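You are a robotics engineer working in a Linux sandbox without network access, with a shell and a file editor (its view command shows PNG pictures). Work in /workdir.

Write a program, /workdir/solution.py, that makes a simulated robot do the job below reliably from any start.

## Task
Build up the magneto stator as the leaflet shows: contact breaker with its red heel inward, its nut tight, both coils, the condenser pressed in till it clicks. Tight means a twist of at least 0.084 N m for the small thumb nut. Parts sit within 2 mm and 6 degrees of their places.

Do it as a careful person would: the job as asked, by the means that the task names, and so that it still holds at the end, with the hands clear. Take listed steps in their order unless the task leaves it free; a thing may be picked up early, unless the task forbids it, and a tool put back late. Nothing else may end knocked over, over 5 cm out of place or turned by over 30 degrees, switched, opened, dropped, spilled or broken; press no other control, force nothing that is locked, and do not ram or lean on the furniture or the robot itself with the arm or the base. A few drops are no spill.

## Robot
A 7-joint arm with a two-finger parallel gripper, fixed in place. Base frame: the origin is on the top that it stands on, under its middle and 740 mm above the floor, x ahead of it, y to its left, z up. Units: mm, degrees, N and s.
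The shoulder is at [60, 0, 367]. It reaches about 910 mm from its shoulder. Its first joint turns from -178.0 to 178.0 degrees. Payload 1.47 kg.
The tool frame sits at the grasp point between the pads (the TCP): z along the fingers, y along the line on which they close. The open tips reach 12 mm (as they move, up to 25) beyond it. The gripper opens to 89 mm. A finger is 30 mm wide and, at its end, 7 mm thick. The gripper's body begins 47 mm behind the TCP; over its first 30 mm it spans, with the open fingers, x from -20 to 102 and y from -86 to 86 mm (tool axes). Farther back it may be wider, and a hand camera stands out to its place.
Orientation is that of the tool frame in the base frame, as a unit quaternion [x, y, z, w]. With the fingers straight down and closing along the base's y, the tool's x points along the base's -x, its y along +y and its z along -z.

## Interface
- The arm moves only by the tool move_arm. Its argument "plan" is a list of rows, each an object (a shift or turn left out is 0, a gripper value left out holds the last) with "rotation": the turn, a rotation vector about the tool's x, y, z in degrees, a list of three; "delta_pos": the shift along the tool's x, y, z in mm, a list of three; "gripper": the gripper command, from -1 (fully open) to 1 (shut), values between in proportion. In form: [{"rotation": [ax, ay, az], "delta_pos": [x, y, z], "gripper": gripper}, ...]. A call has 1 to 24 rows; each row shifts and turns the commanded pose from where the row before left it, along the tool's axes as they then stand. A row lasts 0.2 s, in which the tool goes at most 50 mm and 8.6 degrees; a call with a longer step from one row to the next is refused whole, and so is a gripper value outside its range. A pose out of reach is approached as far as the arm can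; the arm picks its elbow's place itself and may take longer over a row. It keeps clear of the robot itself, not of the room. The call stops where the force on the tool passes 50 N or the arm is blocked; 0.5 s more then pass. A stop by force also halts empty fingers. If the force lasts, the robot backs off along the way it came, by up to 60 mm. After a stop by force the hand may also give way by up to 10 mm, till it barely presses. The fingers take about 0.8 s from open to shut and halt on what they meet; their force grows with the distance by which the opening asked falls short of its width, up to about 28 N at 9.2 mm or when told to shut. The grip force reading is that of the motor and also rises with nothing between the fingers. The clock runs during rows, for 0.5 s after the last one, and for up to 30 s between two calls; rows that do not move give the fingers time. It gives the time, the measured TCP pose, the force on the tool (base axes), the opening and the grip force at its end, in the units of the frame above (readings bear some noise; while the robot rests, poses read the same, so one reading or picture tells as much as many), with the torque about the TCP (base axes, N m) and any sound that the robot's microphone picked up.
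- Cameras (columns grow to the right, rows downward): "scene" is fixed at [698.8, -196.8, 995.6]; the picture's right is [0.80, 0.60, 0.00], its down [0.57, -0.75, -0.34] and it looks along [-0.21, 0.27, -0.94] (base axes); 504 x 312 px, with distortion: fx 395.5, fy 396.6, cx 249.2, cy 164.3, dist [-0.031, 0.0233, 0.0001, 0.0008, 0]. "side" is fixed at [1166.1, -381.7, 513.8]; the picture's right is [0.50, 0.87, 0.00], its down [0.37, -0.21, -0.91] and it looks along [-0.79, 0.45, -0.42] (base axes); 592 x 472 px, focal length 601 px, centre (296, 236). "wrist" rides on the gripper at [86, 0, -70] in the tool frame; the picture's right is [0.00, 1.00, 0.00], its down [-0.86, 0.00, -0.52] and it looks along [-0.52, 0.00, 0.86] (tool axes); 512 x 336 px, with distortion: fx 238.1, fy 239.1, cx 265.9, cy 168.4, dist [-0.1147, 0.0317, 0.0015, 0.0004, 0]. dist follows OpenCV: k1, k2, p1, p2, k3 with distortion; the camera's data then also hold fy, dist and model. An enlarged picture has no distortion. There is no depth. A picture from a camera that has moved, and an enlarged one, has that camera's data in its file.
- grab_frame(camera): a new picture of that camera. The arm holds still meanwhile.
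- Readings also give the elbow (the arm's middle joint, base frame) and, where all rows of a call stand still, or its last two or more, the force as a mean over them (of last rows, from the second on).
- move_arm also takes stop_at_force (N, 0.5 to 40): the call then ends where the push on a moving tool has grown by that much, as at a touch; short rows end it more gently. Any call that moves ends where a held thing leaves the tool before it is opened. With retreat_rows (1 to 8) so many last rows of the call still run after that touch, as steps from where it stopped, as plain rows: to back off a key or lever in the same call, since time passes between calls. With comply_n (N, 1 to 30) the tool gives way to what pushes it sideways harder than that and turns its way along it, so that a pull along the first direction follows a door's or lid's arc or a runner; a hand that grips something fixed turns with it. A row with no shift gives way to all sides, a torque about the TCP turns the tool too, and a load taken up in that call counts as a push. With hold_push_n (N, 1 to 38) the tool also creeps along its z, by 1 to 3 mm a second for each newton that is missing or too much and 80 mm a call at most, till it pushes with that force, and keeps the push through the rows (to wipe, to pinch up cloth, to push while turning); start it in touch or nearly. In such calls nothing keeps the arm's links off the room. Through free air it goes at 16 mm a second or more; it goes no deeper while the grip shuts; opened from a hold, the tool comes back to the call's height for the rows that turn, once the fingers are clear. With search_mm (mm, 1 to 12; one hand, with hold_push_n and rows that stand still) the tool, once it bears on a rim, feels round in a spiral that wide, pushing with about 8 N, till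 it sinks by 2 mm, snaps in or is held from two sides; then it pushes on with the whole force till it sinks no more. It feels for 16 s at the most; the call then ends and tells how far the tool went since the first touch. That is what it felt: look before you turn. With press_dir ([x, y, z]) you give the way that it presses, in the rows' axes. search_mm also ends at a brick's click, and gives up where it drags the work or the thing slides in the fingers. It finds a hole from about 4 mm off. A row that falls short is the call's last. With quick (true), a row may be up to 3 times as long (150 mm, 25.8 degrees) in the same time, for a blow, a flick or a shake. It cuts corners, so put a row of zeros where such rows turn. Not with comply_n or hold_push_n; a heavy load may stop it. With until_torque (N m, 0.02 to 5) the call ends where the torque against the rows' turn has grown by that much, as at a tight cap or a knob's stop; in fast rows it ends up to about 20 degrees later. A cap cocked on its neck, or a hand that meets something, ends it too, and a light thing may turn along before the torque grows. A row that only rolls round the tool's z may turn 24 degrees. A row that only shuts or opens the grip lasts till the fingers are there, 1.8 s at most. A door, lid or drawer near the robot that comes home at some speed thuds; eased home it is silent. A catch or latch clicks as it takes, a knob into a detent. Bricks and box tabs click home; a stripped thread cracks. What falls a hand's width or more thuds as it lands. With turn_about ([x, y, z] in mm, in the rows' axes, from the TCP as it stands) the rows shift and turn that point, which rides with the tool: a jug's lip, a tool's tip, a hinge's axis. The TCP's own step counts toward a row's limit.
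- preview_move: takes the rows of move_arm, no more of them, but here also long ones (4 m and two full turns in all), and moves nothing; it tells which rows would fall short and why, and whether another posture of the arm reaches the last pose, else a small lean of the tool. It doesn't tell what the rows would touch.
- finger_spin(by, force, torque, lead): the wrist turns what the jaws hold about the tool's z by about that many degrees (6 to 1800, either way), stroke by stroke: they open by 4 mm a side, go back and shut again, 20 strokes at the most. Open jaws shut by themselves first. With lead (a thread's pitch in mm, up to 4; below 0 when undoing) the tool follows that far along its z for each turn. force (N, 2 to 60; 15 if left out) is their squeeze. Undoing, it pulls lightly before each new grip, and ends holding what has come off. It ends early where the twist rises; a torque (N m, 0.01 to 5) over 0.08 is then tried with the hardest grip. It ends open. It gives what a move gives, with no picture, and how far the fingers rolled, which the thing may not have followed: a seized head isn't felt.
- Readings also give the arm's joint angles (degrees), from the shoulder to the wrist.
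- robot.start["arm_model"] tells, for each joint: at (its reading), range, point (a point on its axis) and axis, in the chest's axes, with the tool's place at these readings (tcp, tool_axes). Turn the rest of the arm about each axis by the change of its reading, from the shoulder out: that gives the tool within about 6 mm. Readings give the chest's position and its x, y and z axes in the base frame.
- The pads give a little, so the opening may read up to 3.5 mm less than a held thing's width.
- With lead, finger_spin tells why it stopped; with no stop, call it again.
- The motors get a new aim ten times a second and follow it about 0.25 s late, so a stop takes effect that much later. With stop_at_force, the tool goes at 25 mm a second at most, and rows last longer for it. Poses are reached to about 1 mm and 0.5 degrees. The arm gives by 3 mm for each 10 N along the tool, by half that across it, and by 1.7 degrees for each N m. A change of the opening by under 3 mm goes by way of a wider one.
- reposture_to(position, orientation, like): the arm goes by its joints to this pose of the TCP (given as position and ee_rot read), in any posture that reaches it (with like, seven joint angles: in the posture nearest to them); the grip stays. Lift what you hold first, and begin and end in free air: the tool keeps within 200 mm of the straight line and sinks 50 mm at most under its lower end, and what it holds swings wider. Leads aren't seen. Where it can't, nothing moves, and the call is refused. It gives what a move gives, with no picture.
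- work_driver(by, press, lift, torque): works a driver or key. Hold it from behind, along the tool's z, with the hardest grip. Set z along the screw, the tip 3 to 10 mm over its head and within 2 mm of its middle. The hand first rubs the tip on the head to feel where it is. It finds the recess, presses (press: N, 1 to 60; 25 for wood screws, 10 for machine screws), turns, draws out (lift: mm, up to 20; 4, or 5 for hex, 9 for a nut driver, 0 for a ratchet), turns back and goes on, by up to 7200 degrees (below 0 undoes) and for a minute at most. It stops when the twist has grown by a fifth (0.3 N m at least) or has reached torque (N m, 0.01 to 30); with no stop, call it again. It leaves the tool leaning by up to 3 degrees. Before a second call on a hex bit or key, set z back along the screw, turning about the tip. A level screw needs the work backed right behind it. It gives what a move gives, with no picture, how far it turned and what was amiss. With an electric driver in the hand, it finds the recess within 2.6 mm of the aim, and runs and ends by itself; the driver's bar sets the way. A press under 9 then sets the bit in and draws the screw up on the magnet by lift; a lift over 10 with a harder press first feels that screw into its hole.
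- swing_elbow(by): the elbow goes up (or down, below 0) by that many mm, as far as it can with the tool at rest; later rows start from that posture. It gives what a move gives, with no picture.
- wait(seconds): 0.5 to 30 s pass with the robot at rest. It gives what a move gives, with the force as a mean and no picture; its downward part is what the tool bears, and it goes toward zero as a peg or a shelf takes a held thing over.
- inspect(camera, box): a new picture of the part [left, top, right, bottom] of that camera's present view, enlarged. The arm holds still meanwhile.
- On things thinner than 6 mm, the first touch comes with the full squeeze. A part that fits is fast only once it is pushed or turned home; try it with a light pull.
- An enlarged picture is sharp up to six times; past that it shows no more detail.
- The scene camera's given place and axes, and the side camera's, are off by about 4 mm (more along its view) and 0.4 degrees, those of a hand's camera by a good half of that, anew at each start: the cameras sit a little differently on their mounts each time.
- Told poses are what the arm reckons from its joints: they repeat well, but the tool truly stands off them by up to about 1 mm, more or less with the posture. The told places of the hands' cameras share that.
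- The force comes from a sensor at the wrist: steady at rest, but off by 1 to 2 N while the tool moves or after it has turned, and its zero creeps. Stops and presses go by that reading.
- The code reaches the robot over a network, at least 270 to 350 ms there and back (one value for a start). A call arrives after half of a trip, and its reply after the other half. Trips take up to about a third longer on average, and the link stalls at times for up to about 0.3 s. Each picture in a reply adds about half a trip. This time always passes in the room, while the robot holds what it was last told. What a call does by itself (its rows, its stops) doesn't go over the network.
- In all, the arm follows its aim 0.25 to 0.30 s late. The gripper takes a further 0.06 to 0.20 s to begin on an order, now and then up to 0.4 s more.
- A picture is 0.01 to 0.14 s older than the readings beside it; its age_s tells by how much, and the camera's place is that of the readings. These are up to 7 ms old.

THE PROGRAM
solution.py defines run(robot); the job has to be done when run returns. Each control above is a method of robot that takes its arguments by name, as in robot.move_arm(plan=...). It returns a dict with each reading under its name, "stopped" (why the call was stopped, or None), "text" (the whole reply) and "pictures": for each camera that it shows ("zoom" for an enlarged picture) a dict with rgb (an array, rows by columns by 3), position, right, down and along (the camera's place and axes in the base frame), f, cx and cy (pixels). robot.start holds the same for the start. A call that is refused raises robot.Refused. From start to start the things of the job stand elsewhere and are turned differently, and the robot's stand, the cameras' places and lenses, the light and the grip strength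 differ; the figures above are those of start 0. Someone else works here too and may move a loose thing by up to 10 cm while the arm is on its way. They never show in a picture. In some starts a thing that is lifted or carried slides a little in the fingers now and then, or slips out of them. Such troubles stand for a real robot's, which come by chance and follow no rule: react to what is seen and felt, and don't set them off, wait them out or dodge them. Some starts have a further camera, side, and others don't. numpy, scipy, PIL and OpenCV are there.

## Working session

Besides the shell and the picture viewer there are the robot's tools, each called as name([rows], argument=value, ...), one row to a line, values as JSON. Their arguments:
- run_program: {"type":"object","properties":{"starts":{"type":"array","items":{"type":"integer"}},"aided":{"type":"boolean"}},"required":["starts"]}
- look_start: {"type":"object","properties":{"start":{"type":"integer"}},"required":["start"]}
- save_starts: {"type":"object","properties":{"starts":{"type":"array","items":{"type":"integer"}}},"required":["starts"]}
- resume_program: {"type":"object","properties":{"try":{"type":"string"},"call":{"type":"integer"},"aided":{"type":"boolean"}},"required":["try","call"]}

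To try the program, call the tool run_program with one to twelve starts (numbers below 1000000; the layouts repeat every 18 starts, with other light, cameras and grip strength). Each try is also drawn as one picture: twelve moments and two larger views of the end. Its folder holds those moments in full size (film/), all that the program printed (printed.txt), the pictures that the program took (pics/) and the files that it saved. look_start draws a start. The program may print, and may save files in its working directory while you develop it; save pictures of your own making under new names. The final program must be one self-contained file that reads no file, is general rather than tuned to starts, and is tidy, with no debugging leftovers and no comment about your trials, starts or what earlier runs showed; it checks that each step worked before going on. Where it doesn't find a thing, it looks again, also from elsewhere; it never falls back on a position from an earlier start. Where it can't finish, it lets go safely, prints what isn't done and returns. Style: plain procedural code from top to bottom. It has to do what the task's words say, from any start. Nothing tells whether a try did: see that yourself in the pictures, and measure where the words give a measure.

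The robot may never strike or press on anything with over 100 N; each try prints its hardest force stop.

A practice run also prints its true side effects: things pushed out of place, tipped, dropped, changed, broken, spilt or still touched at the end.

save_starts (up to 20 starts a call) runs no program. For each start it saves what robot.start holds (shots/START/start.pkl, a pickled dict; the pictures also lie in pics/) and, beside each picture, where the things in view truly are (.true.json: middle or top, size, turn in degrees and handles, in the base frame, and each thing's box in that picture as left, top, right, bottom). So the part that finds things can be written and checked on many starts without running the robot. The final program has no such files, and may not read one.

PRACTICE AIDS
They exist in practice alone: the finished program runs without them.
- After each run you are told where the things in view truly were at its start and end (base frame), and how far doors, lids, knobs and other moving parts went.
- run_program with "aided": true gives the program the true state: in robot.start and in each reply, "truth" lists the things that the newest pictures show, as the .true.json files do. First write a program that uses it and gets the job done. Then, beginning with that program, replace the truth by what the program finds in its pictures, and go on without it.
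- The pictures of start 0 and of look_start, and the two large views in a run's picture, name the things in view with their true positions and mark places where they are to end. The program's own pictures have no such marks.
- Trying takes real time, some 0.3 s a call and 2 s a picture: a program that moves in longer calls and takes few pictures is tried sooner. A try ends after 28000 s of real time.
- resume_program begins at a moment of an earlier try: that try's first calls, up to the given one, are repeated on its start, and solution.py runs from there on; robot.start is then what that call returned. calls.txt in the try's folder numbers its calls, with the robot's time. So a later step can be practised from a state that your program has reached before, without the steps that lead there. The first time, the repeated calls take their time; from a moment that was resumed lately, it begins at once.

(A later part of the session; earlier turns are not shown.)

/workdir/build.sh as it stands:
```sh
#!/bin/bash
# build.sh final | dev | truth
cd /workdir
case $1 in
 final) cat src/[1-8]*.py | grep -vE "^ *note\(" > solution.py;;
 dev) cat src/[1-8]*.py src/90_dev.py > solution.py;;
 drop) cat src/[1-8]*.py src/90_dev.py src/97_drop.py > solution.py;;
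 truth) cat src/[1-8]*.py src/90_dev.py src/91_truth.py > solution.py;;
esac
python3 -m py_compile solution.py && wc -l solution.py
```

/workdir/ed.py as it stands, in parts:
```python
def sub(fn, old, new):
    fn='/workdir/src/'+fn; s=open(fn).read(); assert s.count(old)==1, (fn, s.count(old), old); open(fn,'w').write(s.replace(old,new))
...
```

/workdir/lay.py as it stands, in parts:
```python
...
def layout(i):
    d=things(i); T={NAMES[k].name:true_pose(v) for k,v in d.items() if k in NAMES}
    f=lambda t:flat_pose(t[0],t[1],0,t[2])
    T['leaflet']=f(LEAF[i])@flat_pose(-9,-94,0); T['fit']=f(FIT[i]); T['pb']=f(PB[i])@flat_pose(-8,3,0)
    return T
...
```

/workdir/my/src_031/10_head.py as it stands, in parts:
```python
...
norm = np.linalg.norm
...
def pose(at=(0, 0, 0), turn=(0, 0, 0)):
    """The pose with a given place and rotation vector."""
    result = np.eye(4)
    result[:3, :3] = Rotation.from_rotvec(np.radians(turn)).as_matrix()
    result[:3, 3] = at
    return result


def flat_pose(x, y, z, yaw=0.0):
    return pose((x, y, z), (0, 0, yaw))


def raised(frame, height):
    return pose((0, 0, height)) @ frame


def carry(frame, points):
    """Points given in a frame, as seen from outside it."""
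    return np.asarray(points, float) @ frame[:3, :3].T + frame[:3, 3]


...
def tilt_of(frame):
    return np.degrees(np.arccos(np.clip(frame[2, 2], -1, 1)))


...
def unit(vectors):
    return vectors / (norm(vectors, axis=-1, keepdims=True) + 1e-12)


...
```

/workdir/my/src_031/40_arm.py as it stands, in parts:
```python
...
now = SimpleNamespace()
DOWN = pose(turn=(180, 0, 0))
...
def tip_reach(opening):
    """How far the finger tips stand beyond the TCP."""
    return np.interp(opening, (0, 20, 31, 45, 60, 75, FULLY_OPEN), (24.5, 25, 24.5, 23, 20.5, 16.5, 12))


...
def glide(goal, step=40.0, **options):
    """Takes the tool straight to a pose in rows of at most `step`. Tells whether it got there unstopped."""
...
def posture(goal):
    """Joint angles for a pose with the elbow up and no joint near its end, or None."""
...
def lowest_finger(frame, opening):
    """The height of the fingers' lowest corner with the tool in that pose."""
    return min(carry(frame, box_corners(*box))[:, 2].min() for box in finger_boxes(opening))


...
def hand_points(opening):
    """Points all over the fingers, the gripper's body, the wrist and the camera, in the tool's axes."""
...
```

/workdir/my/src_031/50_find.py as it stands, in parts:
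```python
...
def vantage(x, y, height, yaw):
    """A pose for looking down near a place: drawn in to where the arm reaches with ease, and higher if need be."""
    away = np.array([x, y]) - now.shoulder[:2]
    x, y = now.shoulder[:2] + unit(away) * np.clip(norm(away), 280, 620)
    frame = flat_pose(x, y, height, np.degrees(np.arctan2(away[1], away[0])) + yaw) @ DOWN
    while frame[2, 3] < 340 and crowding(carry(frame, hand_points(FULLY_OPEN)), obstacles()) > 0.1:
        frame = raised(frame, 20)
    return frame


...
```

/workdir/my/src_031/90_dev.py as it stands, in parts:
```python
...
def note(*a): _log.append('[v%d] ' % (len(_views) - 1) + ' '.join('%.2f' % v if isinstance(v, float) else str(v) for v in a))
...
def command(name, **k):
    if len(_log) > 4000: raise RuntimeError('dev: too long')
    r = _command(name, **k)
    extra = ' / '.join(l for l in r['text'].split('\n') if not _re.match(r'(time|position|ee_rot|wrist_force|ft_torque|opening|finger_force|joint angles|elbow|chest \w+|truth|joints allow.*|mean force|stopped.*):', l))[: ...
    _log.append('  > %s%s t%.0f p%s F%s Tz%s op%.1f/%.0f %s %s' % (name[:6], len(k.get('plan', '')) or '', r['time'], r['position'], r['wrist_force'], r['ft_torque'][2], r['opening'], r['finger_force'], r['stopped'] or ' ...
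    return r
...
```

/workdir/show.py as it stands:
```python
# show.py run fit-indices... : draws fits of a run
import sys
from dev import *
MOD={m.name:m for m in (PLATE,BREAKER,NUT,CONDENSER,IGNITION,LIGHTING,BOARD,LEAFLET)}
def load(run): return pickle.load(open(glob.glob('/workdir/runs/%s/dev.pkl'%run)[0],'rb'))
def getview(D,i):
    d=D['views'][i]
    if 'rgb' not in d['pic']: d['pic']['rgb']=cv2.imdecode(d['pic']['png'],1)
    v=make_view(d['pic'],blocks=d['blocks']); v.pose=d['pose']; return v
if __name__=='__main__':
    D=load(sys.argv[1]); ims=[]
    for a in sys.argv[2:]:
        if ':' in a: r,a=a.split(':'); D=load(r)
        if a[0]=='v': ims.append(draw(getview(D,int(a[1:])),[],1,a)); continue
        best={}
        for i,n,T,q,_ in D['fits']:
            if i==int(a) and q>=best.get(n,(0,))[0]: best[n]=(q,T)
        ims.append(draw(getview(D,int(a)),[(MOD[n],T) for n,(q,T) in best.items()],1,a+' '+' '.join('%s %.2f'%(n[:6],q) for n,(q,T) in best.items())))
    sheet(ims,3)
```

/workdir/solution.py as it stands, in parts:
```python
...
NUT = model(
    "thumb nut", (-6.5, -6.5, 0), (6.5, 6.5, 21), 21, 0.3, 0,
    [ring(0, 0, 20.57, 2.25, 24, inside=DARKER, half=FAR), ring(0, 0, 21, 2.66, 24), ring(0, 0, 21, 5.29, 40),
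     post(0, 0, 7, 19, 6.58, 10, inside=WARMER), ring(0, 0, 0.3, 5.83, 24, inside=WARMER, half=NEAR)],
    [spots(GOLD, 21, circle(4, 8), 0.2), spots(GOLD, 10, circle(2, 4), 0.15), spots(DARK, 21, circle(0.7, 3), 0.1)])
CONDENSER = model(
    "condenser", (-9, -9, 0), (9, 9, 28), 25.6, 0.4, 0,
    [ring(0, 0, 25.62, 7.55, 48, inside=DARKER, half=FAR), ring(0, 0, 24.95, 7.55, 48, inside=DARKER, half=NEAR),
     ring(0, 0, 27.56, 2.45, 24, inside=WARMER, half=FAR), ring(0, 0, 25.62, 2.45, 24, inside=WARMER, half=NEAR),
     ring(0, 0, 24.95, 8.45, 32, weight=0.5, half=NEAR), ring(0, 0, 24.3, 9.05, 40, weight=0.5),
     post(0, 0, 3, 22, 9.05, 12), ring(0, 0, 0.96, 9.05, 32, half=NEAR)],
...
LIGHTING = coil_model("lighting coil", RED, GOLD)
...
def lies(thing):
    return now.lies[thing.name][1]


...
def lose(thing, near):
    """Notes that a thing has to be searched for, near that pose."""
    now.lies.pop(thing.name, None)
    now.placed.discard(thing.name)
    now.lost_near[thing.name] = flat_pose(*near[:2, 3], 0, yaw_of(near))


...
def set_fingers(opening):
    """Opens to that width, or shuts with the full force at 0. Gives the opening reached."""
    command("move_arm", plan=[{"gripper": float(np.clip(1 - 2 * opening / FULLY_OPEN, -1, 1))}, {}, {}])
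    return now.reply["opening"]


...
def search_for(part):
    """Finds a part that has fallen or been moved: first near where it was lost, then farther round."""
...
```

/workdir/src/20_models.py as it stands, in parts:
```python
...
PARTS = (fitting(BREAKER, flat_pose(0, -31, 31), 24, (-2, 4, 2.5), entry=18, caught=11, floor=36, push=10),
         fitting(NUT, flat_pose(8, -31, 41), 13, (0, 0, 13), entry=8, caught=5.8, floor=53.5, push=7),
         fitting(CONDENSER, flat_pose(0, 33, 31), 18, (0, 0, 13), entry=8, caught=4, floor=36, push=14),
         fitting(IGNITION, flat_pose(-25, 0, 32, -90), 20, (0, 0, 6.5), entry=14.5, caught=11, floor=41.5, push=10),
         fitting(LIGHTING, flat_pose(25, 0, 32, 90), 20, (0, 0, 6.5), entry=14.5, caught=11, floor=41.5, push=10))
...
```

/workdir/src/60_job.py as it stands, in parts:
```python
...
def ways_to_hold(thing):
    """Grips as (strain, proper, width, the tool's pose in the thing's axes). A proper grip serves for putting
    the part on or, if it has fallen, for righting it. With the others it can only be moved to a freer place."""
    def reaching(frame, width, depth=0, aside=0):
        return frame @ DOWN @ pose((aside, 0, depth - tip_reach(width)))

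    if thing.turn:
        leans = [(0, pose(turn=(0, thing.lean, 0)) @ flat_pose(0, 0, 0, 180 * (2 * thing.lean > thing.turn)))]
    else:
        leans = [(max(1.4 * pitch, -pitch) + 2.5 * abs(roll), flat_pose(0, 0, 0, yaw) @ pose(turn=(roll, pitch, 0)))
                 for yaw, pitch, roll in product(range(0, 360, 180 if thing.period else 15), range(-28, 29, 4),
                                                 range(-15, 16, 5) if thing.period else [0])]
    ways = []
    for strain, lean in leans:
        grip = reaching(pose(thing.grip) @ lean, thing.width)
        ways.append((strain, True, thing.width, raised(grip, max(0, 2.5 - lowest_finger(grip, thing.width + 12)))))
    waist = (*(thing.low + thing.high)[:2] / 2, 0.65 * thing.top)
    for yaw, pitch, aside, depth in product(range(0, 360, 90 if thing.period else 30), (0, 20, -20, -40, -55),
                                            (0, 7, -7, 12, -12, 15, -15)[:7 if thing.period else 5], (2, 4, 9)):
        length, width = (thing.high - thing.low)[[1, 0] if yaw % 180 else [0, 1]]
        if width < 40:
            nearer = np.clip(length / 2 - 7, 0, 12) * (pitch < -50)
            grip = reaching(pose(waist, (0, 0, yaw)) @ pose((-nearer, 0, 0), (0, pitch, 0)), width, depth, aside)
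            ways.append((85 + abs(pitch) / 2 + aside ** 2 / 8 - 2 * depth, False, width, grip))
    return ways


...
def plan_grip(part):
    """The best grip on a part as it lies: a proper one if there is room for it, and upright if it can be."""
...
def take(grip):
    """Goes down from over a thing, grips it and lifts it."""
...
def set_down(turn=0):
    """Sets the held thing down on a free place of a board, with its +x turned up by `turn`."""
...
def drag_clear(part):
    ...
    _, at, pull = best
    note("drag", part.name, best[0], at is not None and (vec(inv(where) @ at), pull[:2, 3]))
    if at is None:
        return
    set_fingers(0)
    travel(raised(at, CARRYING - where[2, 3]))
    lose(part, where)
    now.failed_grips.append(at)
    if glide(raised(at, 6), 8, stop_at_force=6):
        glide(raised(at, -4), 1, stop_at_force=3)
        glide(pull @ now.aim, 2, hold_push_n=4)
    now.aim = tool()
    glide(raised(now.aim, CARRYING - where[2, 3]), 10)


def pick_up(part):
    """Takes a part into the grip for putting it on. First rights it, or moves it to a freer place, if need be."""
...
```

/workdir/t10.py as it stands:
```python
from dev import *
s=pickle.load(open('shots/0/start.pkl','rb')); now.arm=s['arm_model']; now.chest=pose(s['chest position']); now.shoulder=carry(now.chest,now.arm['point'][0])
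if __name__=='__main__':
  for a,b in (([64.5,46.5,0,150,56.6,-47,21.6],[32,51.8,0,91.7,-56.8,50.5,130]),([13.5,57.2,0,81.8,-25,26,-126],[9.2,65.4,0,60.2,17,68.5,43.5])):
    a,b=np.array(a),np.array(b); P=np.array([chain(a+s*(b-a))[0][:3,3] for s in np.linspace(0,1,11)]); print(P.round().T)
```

```bash
cd /workdir && grep -h "grip contact" runs/025_*/dev.txt runs/029_*/dev.txt runs/03[01]_*/dev.txt | sed 's/.*(\([0-9]*\), \(True\|False\).*/\1 \2/' | sort | uniq -c; python3 - <<'E'
from ed import *
sub('60_job.py','''        ways.append((strain, True, thing.width, raised(grip, max(0, 2.5 - lowest_finger(grip, thing.width + 12)))))
''','''        grip = raised(grip, max(0, 2.5 - lowest_finger(grip, thing.width + 12)))
        tips = carry(grip, [(0, side * thing.width / 2, tip_reach(thing.width)) for side in (-1, 1)])
        if thing.turn or tips[:, 2].max() < thing.high[2] - 3:
            ways.append((strain, True, thing.width, grip))
''')
E
cat mc.py | head -80; time python3 mc.py 0 18
```

```text
     22 0 True
     69 4 True
      5 8 True
import sys, dev
from lay import *
class Refused(Exception): pass
class Fake:
    Refused=Refused
    def __init__(s,T): s.T=T; s.f=flat_pose(350,-200,340)@DOWN; s.j=posture(s.f); s.op=88.; s.held=None; s.hits=[]; s.stage=''
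    def rep(s,stopped=None): return {'position':s.f[:3,3].tolist(),'ee_rot':Rotation.from_matrix(s.f[:3,:3]).as_quat(),'joint angles':list(s.j),'opening':s.op,'finger_force':28*bool(s.held),'stopped':stopped,'text':'','wrist_force':[0,0,0]}
    def check(s):
        if s.held: s.T[s.held[0].name]=s.f@s.held[1]
        T=s.T; H=carry(s.f,hand_points(round(s.op)+1))
        B={'stand':[(np.eye(4),*x[:3]) for x in STAND],'table':[(np.eye(4),(-2000,-2000,-500),(2000,2000,0),0)],'board':[(T[b],BOARD.low,BOARD.high,0) for b in('pb','fit')],'leaf':[(T['leaflet']@LEAFLET_FACE,(-215,0,-60),(215,305,0),0)],'plate':[(T[PLATE.name],*x[:3]) for x in PLATE.solids]}
        for p in PARTS:
            if not(s.held and s.held[0] is p): B[p.name]=[(T[p.name],p.low+.7,p.high-.7,0) if p.period else (T[p.name],(0,0,0),(0,0,p.high[2]-.7),p.high[0]-.7)]
        sets=[('hand',H)]
        if s.held and s.stage!='on': p=s.held[0]; sets.append(('load',carry(T[p.name],box_points(p.low+(1,1,1.5),p.high-1,5))))
        for w,P in sets:
            for k,bs in B.items():
                c=max(crowding(P,[(*b,1.0)]) for b in bs)
                if c>1: s.hits.append((w,k,s.stage,cur[0],round(c**.5-1,1)))
    pulled=None
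    def move_arm(s,plan,**k):
        if s.pulled and 'stop_at_force' in k and k['stop_at_force']==3: plan=plan[:6]
        if s.pulled and 'hold_push_n' in k: d=s.f[:3,:3]@np.sum([r['delta_pos'] for r in plan],0); s.T[s.pulled.name]=pose(d*.8)@s.T[s.pulled.name]; grips.append((s.pulled.name,'drag',d.round().tolist()))
        for r in plan:
            if 'gripper' in r:
                o=(1-r['gripper'])/2*FULLY_OPEN
                if s.held and o>s.op: s.held=None
                if o<1 and s.grab: p=s.grab; s.held=(p,inv(s.f)@s.T[p.name]); o=s.width; s.grab=None
                s.op=o if not(s.held and o<1) else s.op; continue
            s.f=s.f@pose(r.get('delta_pos',(0,0,0)),r.get('rotation',(0,0,0))); s.check()
        j=posture(s.f)
        if j is None: s.hits.append(('reach','',s.stage,cur[0],0))
        else: s.j=j
        return s.rep()
    def reposture_to(s,position,orientation,like):
        like=np.array(like); st=s.stage; s.stage='swing'
        for a in np.linspace(0,1,16)[1:]: s.f=chain(s.j+a*(like-s.j))[0]; s.check()
        s.f=pose(position); s.f[:3,:3]=Rotation.from_quat(orientation).as_matrix(); s.j=like; s.stage=st; return s.rep()
    def wait(s,**k): return s.rep()
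    grab=None
cur=['']; grips=[]
dev.note=lambda *a:None
dev.look=lambda *a:None
def true(p): now.lies[p.name]=(p,R.T[p.name].copy()); return True
dev.spot=lambda v,t,*a:true(t); dev.measure_part=true; dev.search_for=true; dev.measure_plate=lambda:True
def check_hold(**k): now.held=R.held
dev.check_hold=check_hold
dev.height_on_seat=lambda p:2.0
def slip_on(p,a):
    R.stage='on'; lowest=p.floor-lowest_finger(over_seat(0),p.width); glide(over_seat(max(0,lowest+.5)),2); R.stage=''
dev.slip_on=slip_on
_let=let_go
def let_go2():
    p=R.held[0]; st=R.stage; R.stage='on'
    set_fingers(now.reply["opening"] + 6.5); now.held=None
    T=R.T[p.name]; R.T[p.name]=seat_of(p) if p.name in now.placed else flat_pose(*T[:2,3],20,yaw_of(T)); R.stage='up'; glide(lifted(now.aim,45),15); R.stage=''
dev.let_go=let_go2
_take=take
def take2(g):
    R.grab,R.width,R.stage=g.thing,g.thing.width,'take'; grips.append((g.thing.name,round(g.cost),g.final,round(tilt_of(g.at@DOWN)))); _take(g); R.stage=''
dev.take=take2
_sd=set_down
def sd(*a): R.stage='on'; _sd(*a)
dev.set_down=sd
_drag=drag_clear
def drag(p):
    grips.append((p.name,'drag',round(float(plan_grip(p).cost),0))); R.stage='on'; R.pulled=p; _drag(p); R.pulled=None; R.stage=''

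dev.drag_clear=drag
def press(p):
    t=upright_over(p,p.high[2]); set_fingers(6 if p is BREAKER else 0); travel(raised(t,30)); R.stage='press'; glide(raised(t,.2),5); glide(raised(now.aim,45),15); set_fingers(60); R.stage=''; return 0
dev.press_on=press
def screw(h):
    set_fingers(21); travel(upright_over(NUT,35)); R.stage='nut'; grip_nut(0,yaw_of(now.aim)); glide(raised(now.aim,45),15); R.stage=''; return True
dev.screw_down=screw
def synth(seed):
    r=np.random.default_rng(seed)
    while True:
        T=layout(r.integers(18)); T0=dict(T); G=pose((60,0,0),(0,0,r.uniform(-15,15)))@pose((-60+r.uniform(-15,15),r.uniform(-15,15),0))
        for k in('pb','fit','leaflet',PLATE.name): T[k]=G@T[k]@flat_pose(*r.uniform(-15,15,2),0,r.uniform(-8,8))
real	0m55.078s
user	0m55.125s
sys	0m0.088s
```

```bash
cd /workdir && ./build.sh drop && (timeout 560 python3 mc.py 100 160 > /tmp/mc.txt 2>&1; cat /tmp/mc.txt | cut -c1-250)
```

```text
1695 solution.py
106 None {} [('ignition coil', 'drag', 231.0), ('ignition coil', 'drag', [0.0, 18.0, -0.0])]
154 None {('reach', '', 'take', 'ignit'): 0.0} [('ignition coil', 108, True, 17)]
```

run_program(starts=[16,1,2], aided=true)

```text
start 16: the program ran to its end; ended at 1168 s after 651 calls; force stops 0; side effects: none; picture: runs/033_start16/film.png
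truly, at the start (base frame, mm): stator plate middle [456.0, -250.0, 26.0], turned 128.0 degrees; ignition coil middle [274.0, -55.0, 30.0], turned 52.0 degrees; lighting coil middle [605.0, -516.0, 30.0], turned 8.0 degrees; contact breaker middle [252.0, -184.0, 32.0], turned -47.0 degrees; small thumb nut middle [311.0, -142.0, 31.0], turned -55.0 degrees; condenser middle [508.0, -447.0, 34.0], turned -112.0 degrees; stator parts board middle [259.0, -137.0, 14.0], turned -55.0 degrees; stator fittings board middle [584.0, -435.0, 10.0], turned -38.0 degrees; stator leaflet middle [665.0, -159.0, 133.0], turned -38.0 degrees
truly, at the end (base frame, mm): stator plate middle [456.0, -250.0, 26.0], turned 128.0 degrees; ignition coil middle [473.0, -272.0, 42.0], turned -52.0 degrees; lighting coil middle [439.0, -227.0, 42.0], turned 128.0 degrees; contact breaker middle [477.0, -233.0, 36.0], turned 128.0 degrees; small thumb nut middle [476.0, -224.0, 56.0], turned -133.0 degrees; condenser middle [430.0, -270.0, 45.0], turned -73.0 degrees; stator leaflet middle [665.0, -159.0, 133.0], turned -38.0 degrees; stator parts board middle [259.0, -137.0, 14.0], turned -55.0 degrees; stator fittings board middle [584.0, -435.0, 10.0], turned -38.0 degrees

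start 1: the program ran to its end; ended at 770 s after 468 calls; force stops 0; side effects: none; picture: runs/033_start1/film.png
truly, at the start (base frame, mm): stator plate middle [453.0, 218.0, 26.0], turned 8.0 degrees; ignition coil middle [192.0, 194.0, 30.0], turned 67.0 degrees; lighting coil middle [709.0, 238.0, 30.0], turned 12.0 degrees; contact breaker middle [287.0, 218.0, 32.0], turned 25.0 degrees; small thumb nut middle [267.0, 287.0, 31.0], turned 17.0 degrees; condenser middle [692.0, 321.0, 34.0], turned -23.0 degrees; stator leaflet middle [533.0, 512.0, 133.0], turned -10.0 degrees; stator parts board middle [245.0, 239.0, 14.0], turned 17.0 degrees; stator fittings board middle [690.0, 257.0, 10.0], turned 5.0 degrees
truly, at the end (base frame, mm): stator plate middle [453.0, 218.0, 26.0], turned 8.0 degrees; ignition coil middle [426.0, 214.0, 42.0], turned -172.0 degrees; lighting coil middle [481.0, 222.0, 42.0], turned 8.0 degrees; contact breaker middle [457.0, 192.0, 36.0], turned 8.0 degrees; small thumb nut middle [466.0, 189.0, 56.0], turned 39.0 degrees; condenser middle [449.0, 251.0, 45.0], turned -160.0 degrees; stator fittings board middle [690.0, 257.0, 10.0], turned 5.0 degrees; stator parts board middle [245.0, 239.0, 14.0], turned 17.0 degrees; stator leaflet middle [533.0, 512.0, 133.0], turned -10.0 degrees

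start 2: the program ran to its end; ended at 1093 s after 639 calls; force stops 0; side effects: none; picture: runs/033_start2/film.png
truly, at the start (base frame, mm): stator plate middle [452.0, 175.0, 26.0], turned 112.0 degrees; ignition coil middle [153.0, 247.0, 30.0], turned 113.0 degrees; lighting coil middle [711.0, 306.0, 30.0], turned -3.0 degrees; contact breaker middle [242.0, 213.0, 32.0], turned 2.0 degrees; small thumb nut middle [250.0, 285.0, 31.0], turned -6.0 degrees; condenser middle [671.0, 225.0, 34.0], turned 1.0 degrees; stator leaflet middle [505.0, 516.0, 133.0], turned -9.0 degrees; stator parts board middle [211.0, 249.0, 14.0], turned -6.0 degrees
truly, at the end (base frame, mm): stator plate middle [452.0, 175.0, 26.0], turned 112.0 degrees; ignition coil middle [463.0, 149.0, 42.0], turned -68.0 degrees; lighting coil middle [442.0, 201.0, 42.0], turned 112.0 degrees; contact breaker middle [477.0, 185.0, 36.0], turned 112.0 degrees; small thumb nut middle [478.0, 194.0, 56.0], turned -150.0 degrees; condenser middle [422.0, 163.0, 45.0], turned 70.0 degrees; stator parts board middle [211.0, 249.0, 14.0], turned -6.0 degrees; stator fittings board middle [676.0, 260.0, 10.0], turned -3.0 degrees; stator leaflet middle [505.0, 516.0, 133.0], turned -9.0 degrees
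```

```bash
cd /workdir && for s in 16 1 2; do echo == $s; grep -h "TROUBLE\|examine\|IS \|set_down\|drag\| on " runs/033_start$s/dev.txt | grep -v "^  >" | cut -c1-150; done
```

```text
== 16
[v14] TROUBLE dev drop
[v21] examine contact breaker 1 0.85 [ 399.83 -236.54   16.64    0.      0.     97.73]
[v22] IS contact breaker ([395.0, -237.0, 21.0], -82.0, 180) [ 396.11 -237.05   21.64]
[v22] set_down contact breaker 0 11.93 [ 537.47 -393.8    20.     -0.      0.    171.89] [ -40.31   53.01    0.     85.92   -0.24   41.13 -121.86]
[v27] examine contact breaker 1 0.83 [ 538.03 -394.45   19.83    0.      0.    172.49]
[v28] IS contact breaker ([537.0, -399.0, 25.0], -8.0, 180) [ 537.54 -398.16   24.83]
[v28] set_down contact breaker 88 5.51 [ 530.82 -399.68   34.99  -94.29  -45.91  -97.64] [-28.94  56.97   0.    79.75 -37.05  54.84 -56.1 ]
[v38] examine contact breaker 4 0.68 [ 537.98 -397.98   19.91   -0.     -0.   -129.71]
[v39] IS contact breaker ([537.0, -398.0, 35.0], 122.0, 90) [ 537.98 -397.98   34.86]
[v39] set_down contact breaker 55 6.04 [ 541.74 -409.47   24.1   -32.56  -48.18  -62.54] [-41.06  45.56   0.   104.56 -79.5   13.49 103.27]
[v44] examine contact breaker 0 0.83 [ 531.74 -396.23   20.05    0.      0.    -68.5 ]
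[v45] IS contact breaker ([535.0, -394.0, 25.0], -69.0, 0) [ 535.23 -394.86   25.05]
[v52] on contact breaker [-1.01 -0.06  1.19] 0.44 False
[v58] TROUBLE dev drop
[v67] examine thumb nut 1 0.72 [ 424.81 -131.01    0.04    0.      0.    -70.57]
[v68] IS thumb nut ([424.0, -131.0, 7.0], -160.0, 90) [ 424.81 -131.01    6.54]
[v68] TROUBLE the thumb nut has slipped out of the fingers
[v75] examine thumb nut 1 0.69 [ 421.78 -121.32    0.06    0.      0.    -73.33]
[v76] IS thumb nut ([421.0, -121.0, 7.0], -163.0, 90) [ 421.78 -121.32    6.56]
[v76] set_down thumb nut 0 18.67 [ 564.68 -362.62   20.      0.     -0.   -158.06] [ -35.33   51.54    0.     88.86   -0.14   39.68 -147.18]
[v81] examine thumb nut 1 0.72 [ 564.73 -362.85   19.94   -0.     -0.   -157.88]
[v82] IS thumb nut ([564.0, -363.0, 26.0], 112.0, 90) [ 564.73 -362.85   26.44]
[v82] set_down thumb nut 86 10.91 [ 533.05 -403.02   30.47  -92.37  -44.92  -99.06] [-29.79  56.4    0.    80.58 -35.27  53.28 -57.4 ]
[v89] examine thumb nut 0 0.75 [ 538.2  -397.55   19.98    0.      0.      0.54]
[v90] IS thumb nut ([538.0, -397.0, 31.0], 174.0, 0) [ 538.2  -397.55   30.48]
[v97] on thumb nut [-0.1   0.3   4.49] 0.19 False
[v103] TROUBLE dev drop
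[v112] examine condenser 1 0.64 [ 408.4  -387.89    0.03    0.      0.     27.16]
[v113] IS condenser ([409.0, -387.0, 9.0], -63.0, 90) [ 409.29 -387.43    9.03]
[v113] set_down condenser 86 7.59 [ 517.3  -434.35   32.97   -6.14  -85.84   -6.59] [-45.3   45.23   0.   105.15  68.35  17.81  78.83]
[v122] examine condenser 0 0.77 [ 507.44 -432.58   19.78    0.      0.      6.24]
[v123] IS condenser ([507.0, -432.0, 34.0], -120.0, 0) [ 507.44 -432.58   33.78]
[v129] on condenser [ 0.49 -0.1  -0.9 ] 0.16 True
[v137] TROUBLE dev drop
[v144] examine ignition coil 0 0.79 [ 337.05 -122.23   19.9     0.      0.    115.9 ]
[v145] IS ignition coil ([339.0, -121.0, 30.0], 26.0, 0) [ 339.75 -120.92   29.9 ]
[v152] on ignition coil [-0.16 -0.08  3.56] 0.29 True
[v160] TROUBLE dev drop
[v175] examine lighting coil 0 0.69 [ 508.77 -336.      5.45  -22.78    6.53  163.25]
[v176] IS lighting coil ([506.0, -331.0, 16.0], 74.0, 20) [ 506.99 -331.98   14.92]
[v183] on lighting coil [-0.47 -0.65  2.22] 1.34 True
== 1
[v12] TROUBLE the contact breaker has slipped out of the fingers
[v19] examine contact breaker 0 0.87 [287.36 213.59  27.07   0.     0.    19.77]
[v20] IS contact breaker ([285.0, 218.0, 32.0], 20.0, 0) [286.1  217.12  32.07]
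[v27] on contact breaker [ 0.01 -0.11  3.1 ] 0.24 False
[v33] TROUBLE dev drop
[v40] examine thumb nut 1 0.78 [331.25 263.34  19.99   0.     0.   -86.37]
[v41] IS thumb nut ([331.0, 264.0, 27.0], -176.0, 90) [331.25 263.34  26.49]
[v41] set_down thumb nut 86 19.44 [ 285.21  294.22   30.47  -95.79  -41.23 -102.72] [ 51.16  36.58   0.   115.63   2.56  55.66   2.7 ]
[v48] examine thumb nut 0 0.80 [290.62 299.94  20.07   0.     0.    -1.69]
[v49] IS thumb nut ([290.0, 300.0, 31.0], -151.0, 0) [290.62 299.94  30.57]
[v56] on thumb nut [-0.53 -0.1   4.11] 0.33 False
[v60] TROUBLE dev drop
[v71] examine condenser 0 0.85 [590.63 289.47  19.65   0.     0.     3.07]
[v72] IS condenser ([590.0, 290.0, 34.0], -15.0, 0) [590.63 289.47  33.65]
[v78] on condenser [-1.11 -0.84 -0.43] 0.27 True
[v86] TROUBLE dev drop
[v93] examine ignition coil 1 0.71 [232.33 116.34  -0.07   0.     0.   -58.9 ]
[v94] IS ignition coil ([232.0, 116.0, 13.0], -59.0, 90) [232.33 116.34  12.93]
[v94] set_down ignition coil 0 11.00 [204.02 273.13  20.     0.     0.    46.62] [ 66.66  18.23   0.   150.64 -47.19  25.98 -24.62]
[v94] TROUBLE the ignition coil has slipped out of the fingers
[v101] examine ignition coil 0 0.80 [210.34 117.85  -0.05   0.     0.    -3.71]
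[v102] IS ignition coil ([209.0, 115.0, 10.0], -94.0, 180) [210.15 114.86   9.95]
[v109] on ignition coil [-1.05  1.34  7.05] 1.58 True
[v115] TROUBLE dev drop
[v122] examine lighting coil 0 0.81 [606.25 229.06  19.91   0.     0.   103.97]
[v123] IS lighting coil ([609.0, 230.0, 30.0], 14.0, 0) [609.16 229.79  29.91]
[v130] on lighting coil [-0.37 -0.08  3.19] 0.23 True
== 2
[v12] TROUBLE dev drop
[v24] examine contact breaker 1 0.57 [388.15 193.57  17.36   0.     0.   -77.21]
[v25] IS contact breaker ([394.0, 195.0, 27.0], 103.0, 141) [391.81 194.4   22.36]
[v25] set_down contact breaker 0 8.54 [608.12 217.74  20.     0.     0.   -93.12] [  21.97   46.34    0.     99.11    0.39   34.69 -155.42]
[v30] examine contact breaker 1 0.89 [614.99 217.4   19.85  -0.    -0.   -92.39]
[v31] IS contact breaker ([620.0, 217.0, 25.0], 87.0, 180) [618.74 217.24  24.85]
[v31] set_down contact breaker 88 5.56 [615.28 211.72  34.99 -25.15 -85.38 -26.04] [ 28.1   43.64   0.   106.82 -63.95  29.31 -61.73]
[v41] examine contact breaker 4 0.69 [613.18 218.53  19.95   0.     0.   -33.34]
[v42] IS contact breaker ([613.0, 218.0, 35.0], -126.0, 90) [613.18 218.53  34.9 ]
[v42] set_down contact breaker 55 6.66 [623.58 211.01  24.09 -15.75 -53.44 -30.26] [ 26.53  44.16   0.   105.46 -62.67  28.94 115.24]
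[v47] examine contact breaker 0 0.87 [606.93 215.79  19.94   0.     0.   -33.68]
[v48] IS contact breaker ([609.0, 219.0, 25.0], -33.0, 0) [609.01 218.91  24.94]
[v55] on contact breaker [-0.57  0.59  0.54] 0.08 False
[v61] TROUBLE dev drop
[v68] examine thumb nut 0 0.77 [415.06 219.45  16.71   0.     0.   -13.01]
[v69] IS thumb nut ([415.0, 220.0, 27.0], 54.0, 0) [415.06 219.45  27.21]
[v76] on thumb nut [ 0.07 -0.12  5.12] 0.14 False
[v80] TROUBLE dev drop
[v92] examine condenser 0 0.82 [456.53 169.79  35.33   0.     0.    -7.6 ]
[v93] IS condenser ([457.0, 170.0, 49.0], -20.0, 0) [456.53 169.79  49.33]
[v99] on condenser [ 0.32 -0.15 -0.54] 0.30 True
[v105] TROUBLE the ignition coil sits badly in the fingers
[v105] TROUBLE the ignition coil has slipped out of the fingers
[v112] examine ignition coil 0 0.87 [142.04 232.52  19.99   0.     0.   167.06]
[v113] IS ignition coil ([143.0, 236.0, 30.0], 77.0, 180) [142.71 235.44  29.99]
[v113] drag ignition coil 24.26 (array([ -1.47,  -7.78,  44.5 , 144.75, 106.99,   0.  ]), array([ 8.75, 15.16]))
[v118] examine ignition coil 0 0.87 [174.76 293.48  19.9    0.     0.   166.81]
[v119] IS ignition coil ([176.0, 297.0, 30.0], 77.0, 180) [175.45 296.4   29.9 ]
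[v121] TROUBLE dev drop
[v128] examine ignition coil 0 0.86 [279.32 210.07  20.01   0.     0.   133.01]
[v129] IS ignition coil ([282.0, 212.0, 30.0], 43.0, 180) [281.51 212.12  30.01]
[v136] on ignition coil [-0.13 -0.01  1.16] 0.63 True
[v142] TROUBLE dev drop
[v151] examine lighting coil 2 0.44 [ 693.73  289.69    2.92   -0.     -0.   -154.14]
[v151] IS lighting coil ([692.0, 290.0, 30.0], -154.0, 180) False
[v229] on lighting coil [-0.21 -0.46  3.78] 0.21 True
```

```bash
cd /workdir && awk '/\[v142\] TROUBLE/{f=1} f' runs/033_start2/dev.txt | grep -v "^  >" | cut -c1-210 | head -24; echo ...; awk '/\[v142\] TROUBLE/{f=1} f' runs/033_start2/dev.txt | grep -v "^  >" | cut -c1-160 | tail -42 | head -22; echo; awk '/\[v113\] drag/{f=1} f' runs/033_start2/dev.txt | cut -c1-160 | head -14; python3 show.py 033_start2 v145 v146 v148 v149 v150 v151
```

```text
[v142] TROUBLE dev drop
[v144] TRUTH [('ignition ', [463.0, 149.0, 42.0], -68.0, 180), ('lighting ', [692.0, 290.0, 30.0], -154.0, 180), ('contact b', [477.0, 185.0, 36.0], 112.0, 0), ('small thu', [478.0, 194.0, 56.0], -150.0, 0), ('
[v146] sighting wrist 0 0.73 0.60 [694.74 290.67  10.     0.     0.   -65.  ]
[v147] sighting wrist 2 0.36 0.60 [639.54 399.87  10.     0.     0.    80.  ]
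[v148] sighting wrist 2 0.31 0.60 [508.74 217.47  10.     0.     0.    15.  ]
[v151] identify lighting coil [(0, 0.41), (0, 0.38), (0, 0.25), (0, 0.25), (1, 0.42), (1, 0.41), (1, 0.34), (1, 0.34), (2, 0.44), (2, 0.44), (2, 0.32), (2, 0.32)]
[v151] examine lighting coil 2 0.44 [ 693.73  289.69    2.92   -0.     -0.   -154.14]
[v151] IS lighting coil ([692.0, 290.0, 30.0], -154.0, 180) False
[v154] sighting wrist 2 0.31 0.45 [632.34 401.07  10.     0.     0.    80.  ]
[v158] sighting wrist 1 0.31 0.45 [428.34 207.87  10.     0.     0.   120.  ]
[v161] sighting wrist 2 0.31 0.45 [607.14 399.87  10.     0.     0.    85.  ]
[v169] sighting scene 1 0.32 0.45 [429.54 211.47  10.     0.     0.   130.  ]
[v178] sighting wrist 2 0.34 0.45 [637.14 401.07  10.     0.     0.    80.  ]
[v179] sighting wrist 2 0.30 0.45 [517.14 183.87  10.     0.     0.    30.  ]
[v181] sighting wrist 1 0.31 0.45 [437.94 203.07  10.     0.     0.   175.  ]
[v187] sighting wrist 2 0.31 0.45 [423.54 434.67  10.     0.     0.    80.  ]
[v192] sighting scene 1 0.32 0.45 [429.54 211.47  10.     0.     0.   130.  ]
[v201] sighting wrist 2 0.33 0.45 [632.34 402.27  10.     0.     0.    80.  ]
[v212] sighting scene 1 0.31 0.45 [429.54 211.47  10.     0.     0.   130.  ]
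[v222] BOARD 0.84 [676.55 262.92   0.    -0.    -0.   177.01]
[v222] BOARD 0.54 [210.4  253.76   0.     0.    -0.   173.97]
[v222] board lighting coil 0.68 [695.97 295.17  20.04   0.04   0.06 -64.28]
[v222] grip lighting coil 15.82 (5, True, 0, 32, array([ 25.,  64.,   0.,  65.,   0.,  46., -91.]))
[v223] held lighting coil 0.89 [ 3.55  0.18  0.28  2.75  0.07 -0.18]
...
[v151] IS lighting coil ([692.0, 290.0, 30.0], -154.0, 180) False
[v154] sighting wrist 2 0.31 0.45 [632.34 401.07  10.     0.     0.    80.  ]
[v158] sighting wrist 1 0.31 0.45 [428.34 207.87  10.     0.     0.   120.  ]
[v161] sighting wrist 2 0.31 0.45 [607.14 399.87  10.     0.     0.    85.  ]
[v169] sighting scene 1 0.32 0.45 [429.54 211.47  10.     0.     0.   130.  ]
[v178] sighting wrist 2 0.34 0.45 [637.14 401.07  10.     0.     0.    80.  ]
[v179] sighting wrist 2 0.30 0.45 [517.14 183.87  10.     0.     0.    30.  ]
[v181] sighting wrist 1 0.31 0.45 [437.94 203.07  10.     0.     0.   175.  ]
[v187] sighting wrist 2 0.31 0.45 [423.54 434.67  10.     0.     0.    80.  ]
[v192] sighting scene 1 0.32 0.45 [429.54 211.47  10.     0.     0.   130.  ]
[v201] sighting wrist 2 0.33 0.45 [632.34 402.27  10.     0.     0.    80.  ]
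[v212] sighting scene 1 0.31 0.45 [429.54 211.47  10.     0.     0.   130.  ]
[v222] BOARD 0.84 [676.55 262.92   0.    -0.    -0.   177.01]
[v222] BOARD 0.54 [210.4  253.76   0.     0.    -0.   173.97]
[v222] board lighting coil 0.68 [695.97 295.17  20.04   0.04   0.06 -64.28]
[v222] grip lighting coil 15.82 (5, True, 0, 32, array([ 25.,  64.,   0.,  65.,   0.,  46., -91.]))
[v223] held lighting coil 0.89 [ 3.55  0.18  0.28  2.75  0.07 -0.18]
[v224] held lighting coil 0.90 [-0.13 -0.11  0.28  0.81 -0.08  0.12]
[v225] held lighting coil 0.89 [-0.12  0.87 -0.14  0.56 -0.24  0.14]
[v226] spot stator plate 6 0.86 [452.47 174.95   0.27  -0.33   0.18 112.31]
[v227] held lighting coil 0.92 [-0.13 -0.57  0.85  0.42  0.51 -0.07]
[v228] spot stator plate 3 0.73 [452.03 175.14   0.26  -0.28   0.26 112.34]

[v113] drag ignition coil 24.26 (array([ -1.47,  -7.78,  44.5 , 144.75, 106.99,   0.  ]), array([ 8.75, 15.16]))
  > move_a3 t701 p[153.9, 263.9, 124.3] F[0.2, 0.0, -0.1] Tz-0.01 op0.0/21  
  > repost t703 p[145.2, 239.7, 122.5] F[1.0, 0.6, -0.3] Tz-0.01 op0.0/20  
  > wait t704 p[145.4, 239.4, 122.5] F[0.8, 0.9, 0.1] Tz-0.02 op0.0/20  
  > move_a7 t707 p[145.5, 239.7, 70.9] F[0.3, 0.0, 0.0] Tz0.0 op0.0/21  
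  > move_a10 t710 p[144.9, 238.9, 60.1] F[-0.3, -0.4, 0.0] Tz0.0 op0.0/21  
  > move_a9 t713 p[153.9, 254.1, 48.0] F[-0.1, -0.1, -0.1] Tz0.01 op0.0/21  
  > move_a6 t715 p[153.8, 254.0, 106.6] F[-0.2, -0.1, -0.1] Tz0.01 op0.0/20  
  > move_a3 t717 p[153.8, 254.5, 106.7] F[-0.3, -0.2, -0.3] Tz0.01 op60.4/0  
  > repost t721 p[152.8, 264.3, 220.1] F[-2.7, -2.8, 0.5] Tz0.03 op60.4/0  
  > wait t723 p[152.8, 264.2, 219.9] F[-2.8, -2.8, 0.6] Tz0.02 op60.4/0  
[v115] sighting wrist 0 0.76 0.65 [174.44 291.32  10.     0.     0.   165.  ]
  > repost t728 p[175.6, 293.3, 124.2] F[-3.0, -2.7, 0.8] Tz0.03 op60.4/0  
  > wait t730 p[175.5, 293.3, 124.4] F[-2.9, -2.7, 0.7] Tz0.03 op60.4/0  
```

View /workdir/my/a.png

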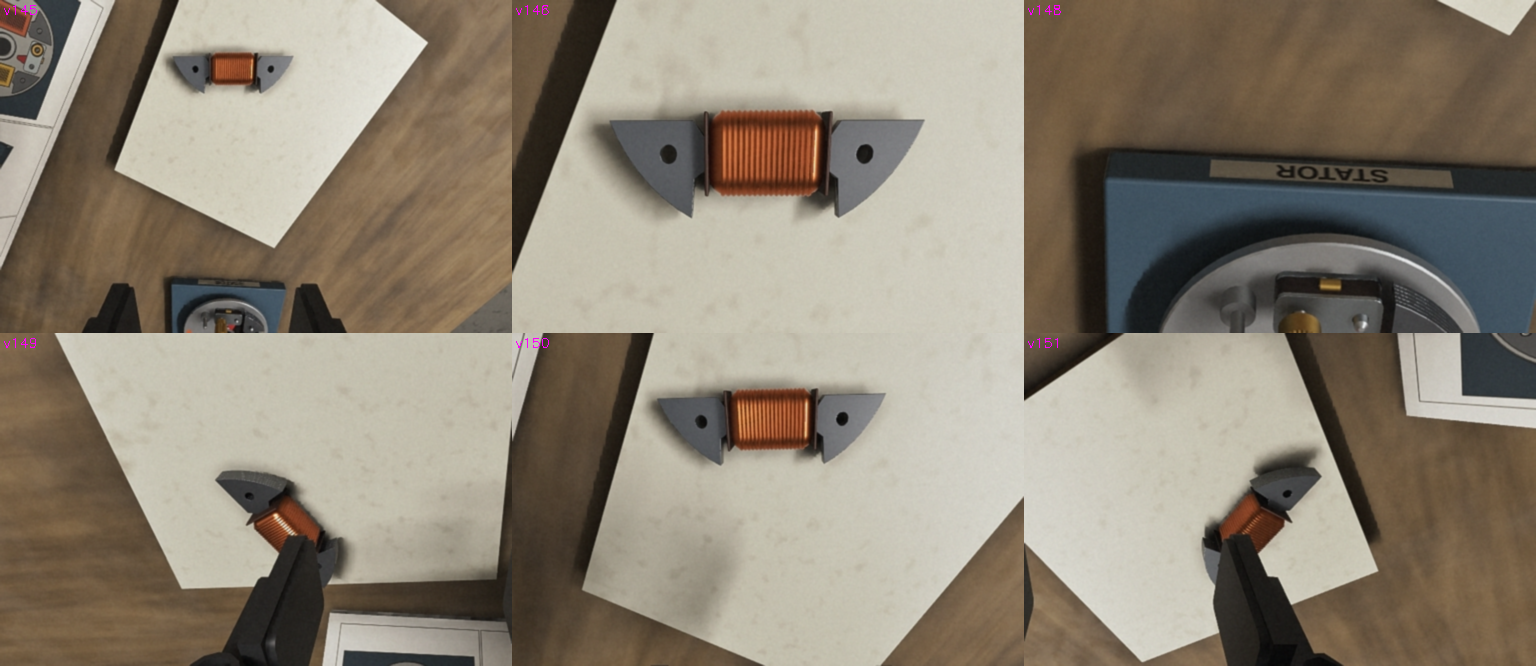

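```bash
cd /workdir && cat > t27.py <<'E'
from t10 import *
for h in (105,125,165,220,280,340):
    o=[]
    for d in (620,660,700,720,740,760,780):
        js=[posture(flat_pose(now.shoulder[0]+d*.9,now.shoulder[1]+d*.436,h,25.8+y)@DOWN) for y in(-120,0,120)]
        o.append((d,None if any(j is None for j in js) else int(js[1][3])))
    print(h,o)
from lay import *
print([int(max(norm(layout(k)[p.name][:2,3]-now.shoulder[:2]) for p in PARTS)) for k in range(18)])
E
python3 t27.py
```

```text
105 [(620, 89), (660, 74), (700, 54), (720, None), (740, None), (760, None), (780, None)]
125 [(620, 89), (660, 74), (700, 55), (720, None), (740, None), (760, None), (780, None)]
165 [(620, 88), (660, 74), (700, 54), (720, None), (740, None), (760, None), (780, None)]
220 [(620, 86), (660, 71), (700, 49), (720, None), (740, None), (760, None), (780, None)]
280 [(620, 81), (660, 65), (700, None), (720, None), (740, None), (760, None), (780, None)]
340 [(620, 73), (660, 55), (700, None), (720, None), (740, None), (760, None), (780, None)]
[706, 708, 716, 768, 665, 718, 639, 738, 768, 728, 724, 707, 728, 589, 749, 649, 748, 646]
```

```bash
cd /workdir && python3 - <<'E'
from ed import *
sub('50_find.py','''    """A pose for looking down near a place: drawn in to where the arm reaches with ease, and higher if need be."""
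    away = np.array([x, y]) - now.shoulder[:2]
    x, y = now.shoulder[:2] + unit(away) * np.clip(norm(away), 280, 620)
    frame = flat_pose(x, y, height, np.degrees(np.arctan2(away[1], away[0])) + yaw) @ DOWN
''','''    """A pose for looking down at a place: leaning back to where the arm reaches with ease, and higher if need be."""
    away = np.array([x, y]) - now.shoulder[:2]
    distance = np.clip(norm(away), 280, 790)
    place = flat_pose(*now.shoulder[:2] + unit(away) * distance, 0, np.degrees(np.arctan2(away[1], away[0])))
    lean = np.degrees(max(0, distance - 630) / (height + 270))
    frame = place @ pose(turn=(0, -lean, 0)) @ flat_pose(0, 0, height, yaw) @ DOWN
''')
sub('60_job.py','''    if glide(raised(at, 6), 8, stop_at_force=6):
        glide(raised(at, -4), 1, stop_at_force=3)
        glide(pull @ now.aim, 2, hold_push_n=4)
''','''    if glide(raised(at, 6), 8, stop_at_force=6) and not glide(raised(at, -5), 1, stop_at_force=3):
        glide(pull @ now.aim, 2, hold_push_n=4)
''')
E
cat > t27.py <<'E'
from t10 import *
now.boards,now.holders,now.lies,now.placed=[],{},{},set()
for h in (105,125,220,340):
    for d in (300,630,670,710,750,790):
        Fs=[vantage(now.shoulder[0]+d*.9,now.shoulder[1]+d*.436,h,y) for y in(-120,0,120,90,160)]; js=[posture(F) for F in Fs]
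        print(h,d,round(tilt_of(Fs[0]@DOWN)),[None if j is None else (int(j[3]),int(j[5])) for j in js],round(min(carry(F,hand_points(60))[:,2].min() for F in Fs)))
E
python3 t27.py; grep -h -A8 "drag " runs/032_*/dev.txt | grep "move_a1[01] " | cut -c1-150 | head
```

```text
105 300 0 [(163, 16), (163, 16), (163, 16), (163, 16), (163, 16)] 84
105 630 0 [(85, 47), (85, 47), (85, 47), (85, 47), (85, 47)] 84
105 670 6 [(84, 40), (84, 40), (84, 40), (84, 40), (84, 40)] 80
105 710 12 [(82, 33), (82, 33), (82, 33), (82, 33), (82, 33)] 74
105 750 18 [(80, 27), (80, 27), (80, 27), (80, 27), (80, 27)] 67
105 790 24 [(76, 20), (76, 20), (76, 20), (76, 20), (76, 20)] 60
125 300 0 [(163, 21), (163, 21), (163, 21), (163, 21), (163, 21)] 104
125 630 0 [(85, 49), (85, 49), (85, 49), (85, 49), (85, 49)] 104
125 670 6 [(84, 42), (84, 42), (84, 42), (84, 42), (84, 42)] 100
125 710 12 [(83, 36), (83, 36), (83, 36), (83, 36), (83, 36)] 94
125 750 17 [(81, 29), (81, 29), (81, 29), (81, 29), (81, 29)] 88
125 790 23 [(77, 23), (77, 23), (77, 23), (77, 23), (77, 23)] 80
220 300 0 [(159, 44), (159, 44), (159, 44), (159, 44), (159, 44)] 200
220 630 0 [(82, 60), (82, 60), (82, 60), (82, 60), (82, 60)] 199
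220 670 5 [(82, 54), (82, 54), (82, 54), (82, 54), (82, 54)] 196
220 710 9 [(82, 49), (82, 49), (82, 49), (82, 49), (82, 49)] 190
220 750 14 [(81, 43), (81, 43), (81, 43), (81, 43), (81, 43)] 184
220 790 19 [(80, 37), (80, 37), (80, 37), (80, 37), (80, 37)] 176
340 300 0 [(145, 68), (145, 68), (145, 68), (145, 68), (145, 68)] 320
340 630 0 [(69, 77), (69, 77), (69, 77), (69, 77), (69, 77)] 319
340 670 4 [(70, 72), (70, 72), (70, 72), (70, 72), (70, 72)] 316
340 710 8 [(70, 68), (70, 68), (70, 68), (70, 68), (70, 68)] 311
340 750 11 [(71, 63), (71, 63), (71, 63), (71, 63), (71, 63)] 305
340 790 15 [(71, 57), (71, 57), (71, 57), (71, 57), (71, 57)] 298
  > move_a10 t936 p[395.6, -179.7, 44.6] F[-0.3, 0.1, 0.1] Tz0.0 op0.0/19 stopped in row 8: the force on the tool changed by as much as was asked; the
  > move_a10 t986 p[383.4, -201.9, 44.6] F[0.5, -0.1, 0.3] Tz0.0 op0.0/22 stopped in row 8: the force on the tool changed by as much as was asked; the
  > move_a10 t1038 p[374.2, -221.7, 44.5] F[0.1, 0.0, 0.4] Tz0.01 op0.0/23 stopped in row 8: the force on the tool changed by as much as was asked; th
  > move_a10 t1088 p[349.9, -217.6, 44.5] F[0.3, -0.5, 0.4] Tz0.0 op0.0/22 stopped in row 8: the force on the tool changed by as much as was asked; th
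  > move_a10 t549 p[591.3, 30.9, 41.9] F[0.1, -0.1, 0.0] Tz0.02 op0.0/23 stopped in row 10: the force on the tool changed by as much as was asked; the
  > move_a10 t606 p[591.3, 30.9, 41.8] F[-0.1, 0.0, 0.2] Tz-0.01 op0.0/17 stopped in row 10: the force on the tool changed by as much as was asked; th
  > move_a10 t661 p[593.8, 34.7, 41.9] F[-0.2, 0.1, 0.6] Tz-0.02 op0.0/22 stopped in row 10: the force on the tool changed by as much as was asked; th
  > move_a10 t716 p[593.9, 26.5, 41.9] F[0.1, -0.2, 0.3] Tz-0.02 op0.0/23 stopped in row 9: the force on the tool changed by as much as was asked; the
  > move_a10 t770 p[590.5, 29.8, 42.0] F[0.0, 0.2, -0.2] Tz-0.01 op0.0/22 stopped in row 10: the force on the tool changed by as much as was asked; th
```

```bash
cd /workdir && sed -i 's/not glide(raised(at, -5), 1, stop_at_force=3)/not glide(raised(at, -6), 1, stop_at_force=3)/' src/60_job.py && cat > src/99_flip.py <<'E'

def truth_of(part):
    for t in now.reply.get('truth') or []:
        if part.name in t['name']: return t
_examine = examine
def examine(part, near):
    r = _examine(part, near); command('wait', seconds=0.5); t = truth_of(part)
    note('IS', part.name, t and (t['centre'], t['yaw'], t['tilt']), r and carry(lies(part), (now.lies[part.name][0].low + now.lies[part.name][0].high) / 2))
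    return r
_stage = [0]
def left_to_do(): return [NUT] if _stage[0] < 4 else []
def mount(part):
    if _stage[0] == 0:
        pick_up(NUT); set_down(); _stage[0] = 1
    while _stage[0] == 1:
        set_fingers(60); search_for(NUT); rest, frame = now.lies[NUT.name]
        if rest is NUT.rests[2]: _stage[0] = 2; break
        now.lies[NUT.name] = (NUT.rests[2], frame) if rest is NUT else (rest, frame @ flat_pose(0, 0, 0, 180))
        grip = plan_grip(NUT); take(grip); set_down(grip.turn)
    note('INVERTED NOW')
    if _stage[0] == 2:
        pick_up(NUT); set_down(); _stage[0] = 3
    set_fingers(60); search_for(NUT)
    far = max((LIGHTING, CONDENSER), key=lambda p: norm(lies(p)[:2, 3]))
    for p in (LIGHTING, CONDENSER):
        lose(p, lies(p)); search_for(p)
    _stage[0] = 4
E
sed -i 's#^ truth)# flip) cat src/[1-8]*.py src/90_dev.py src/99_flip.py > solution.py;;\n truth)#' build.sh && ./build.sh flip
```

```text
1680 solution.py
```

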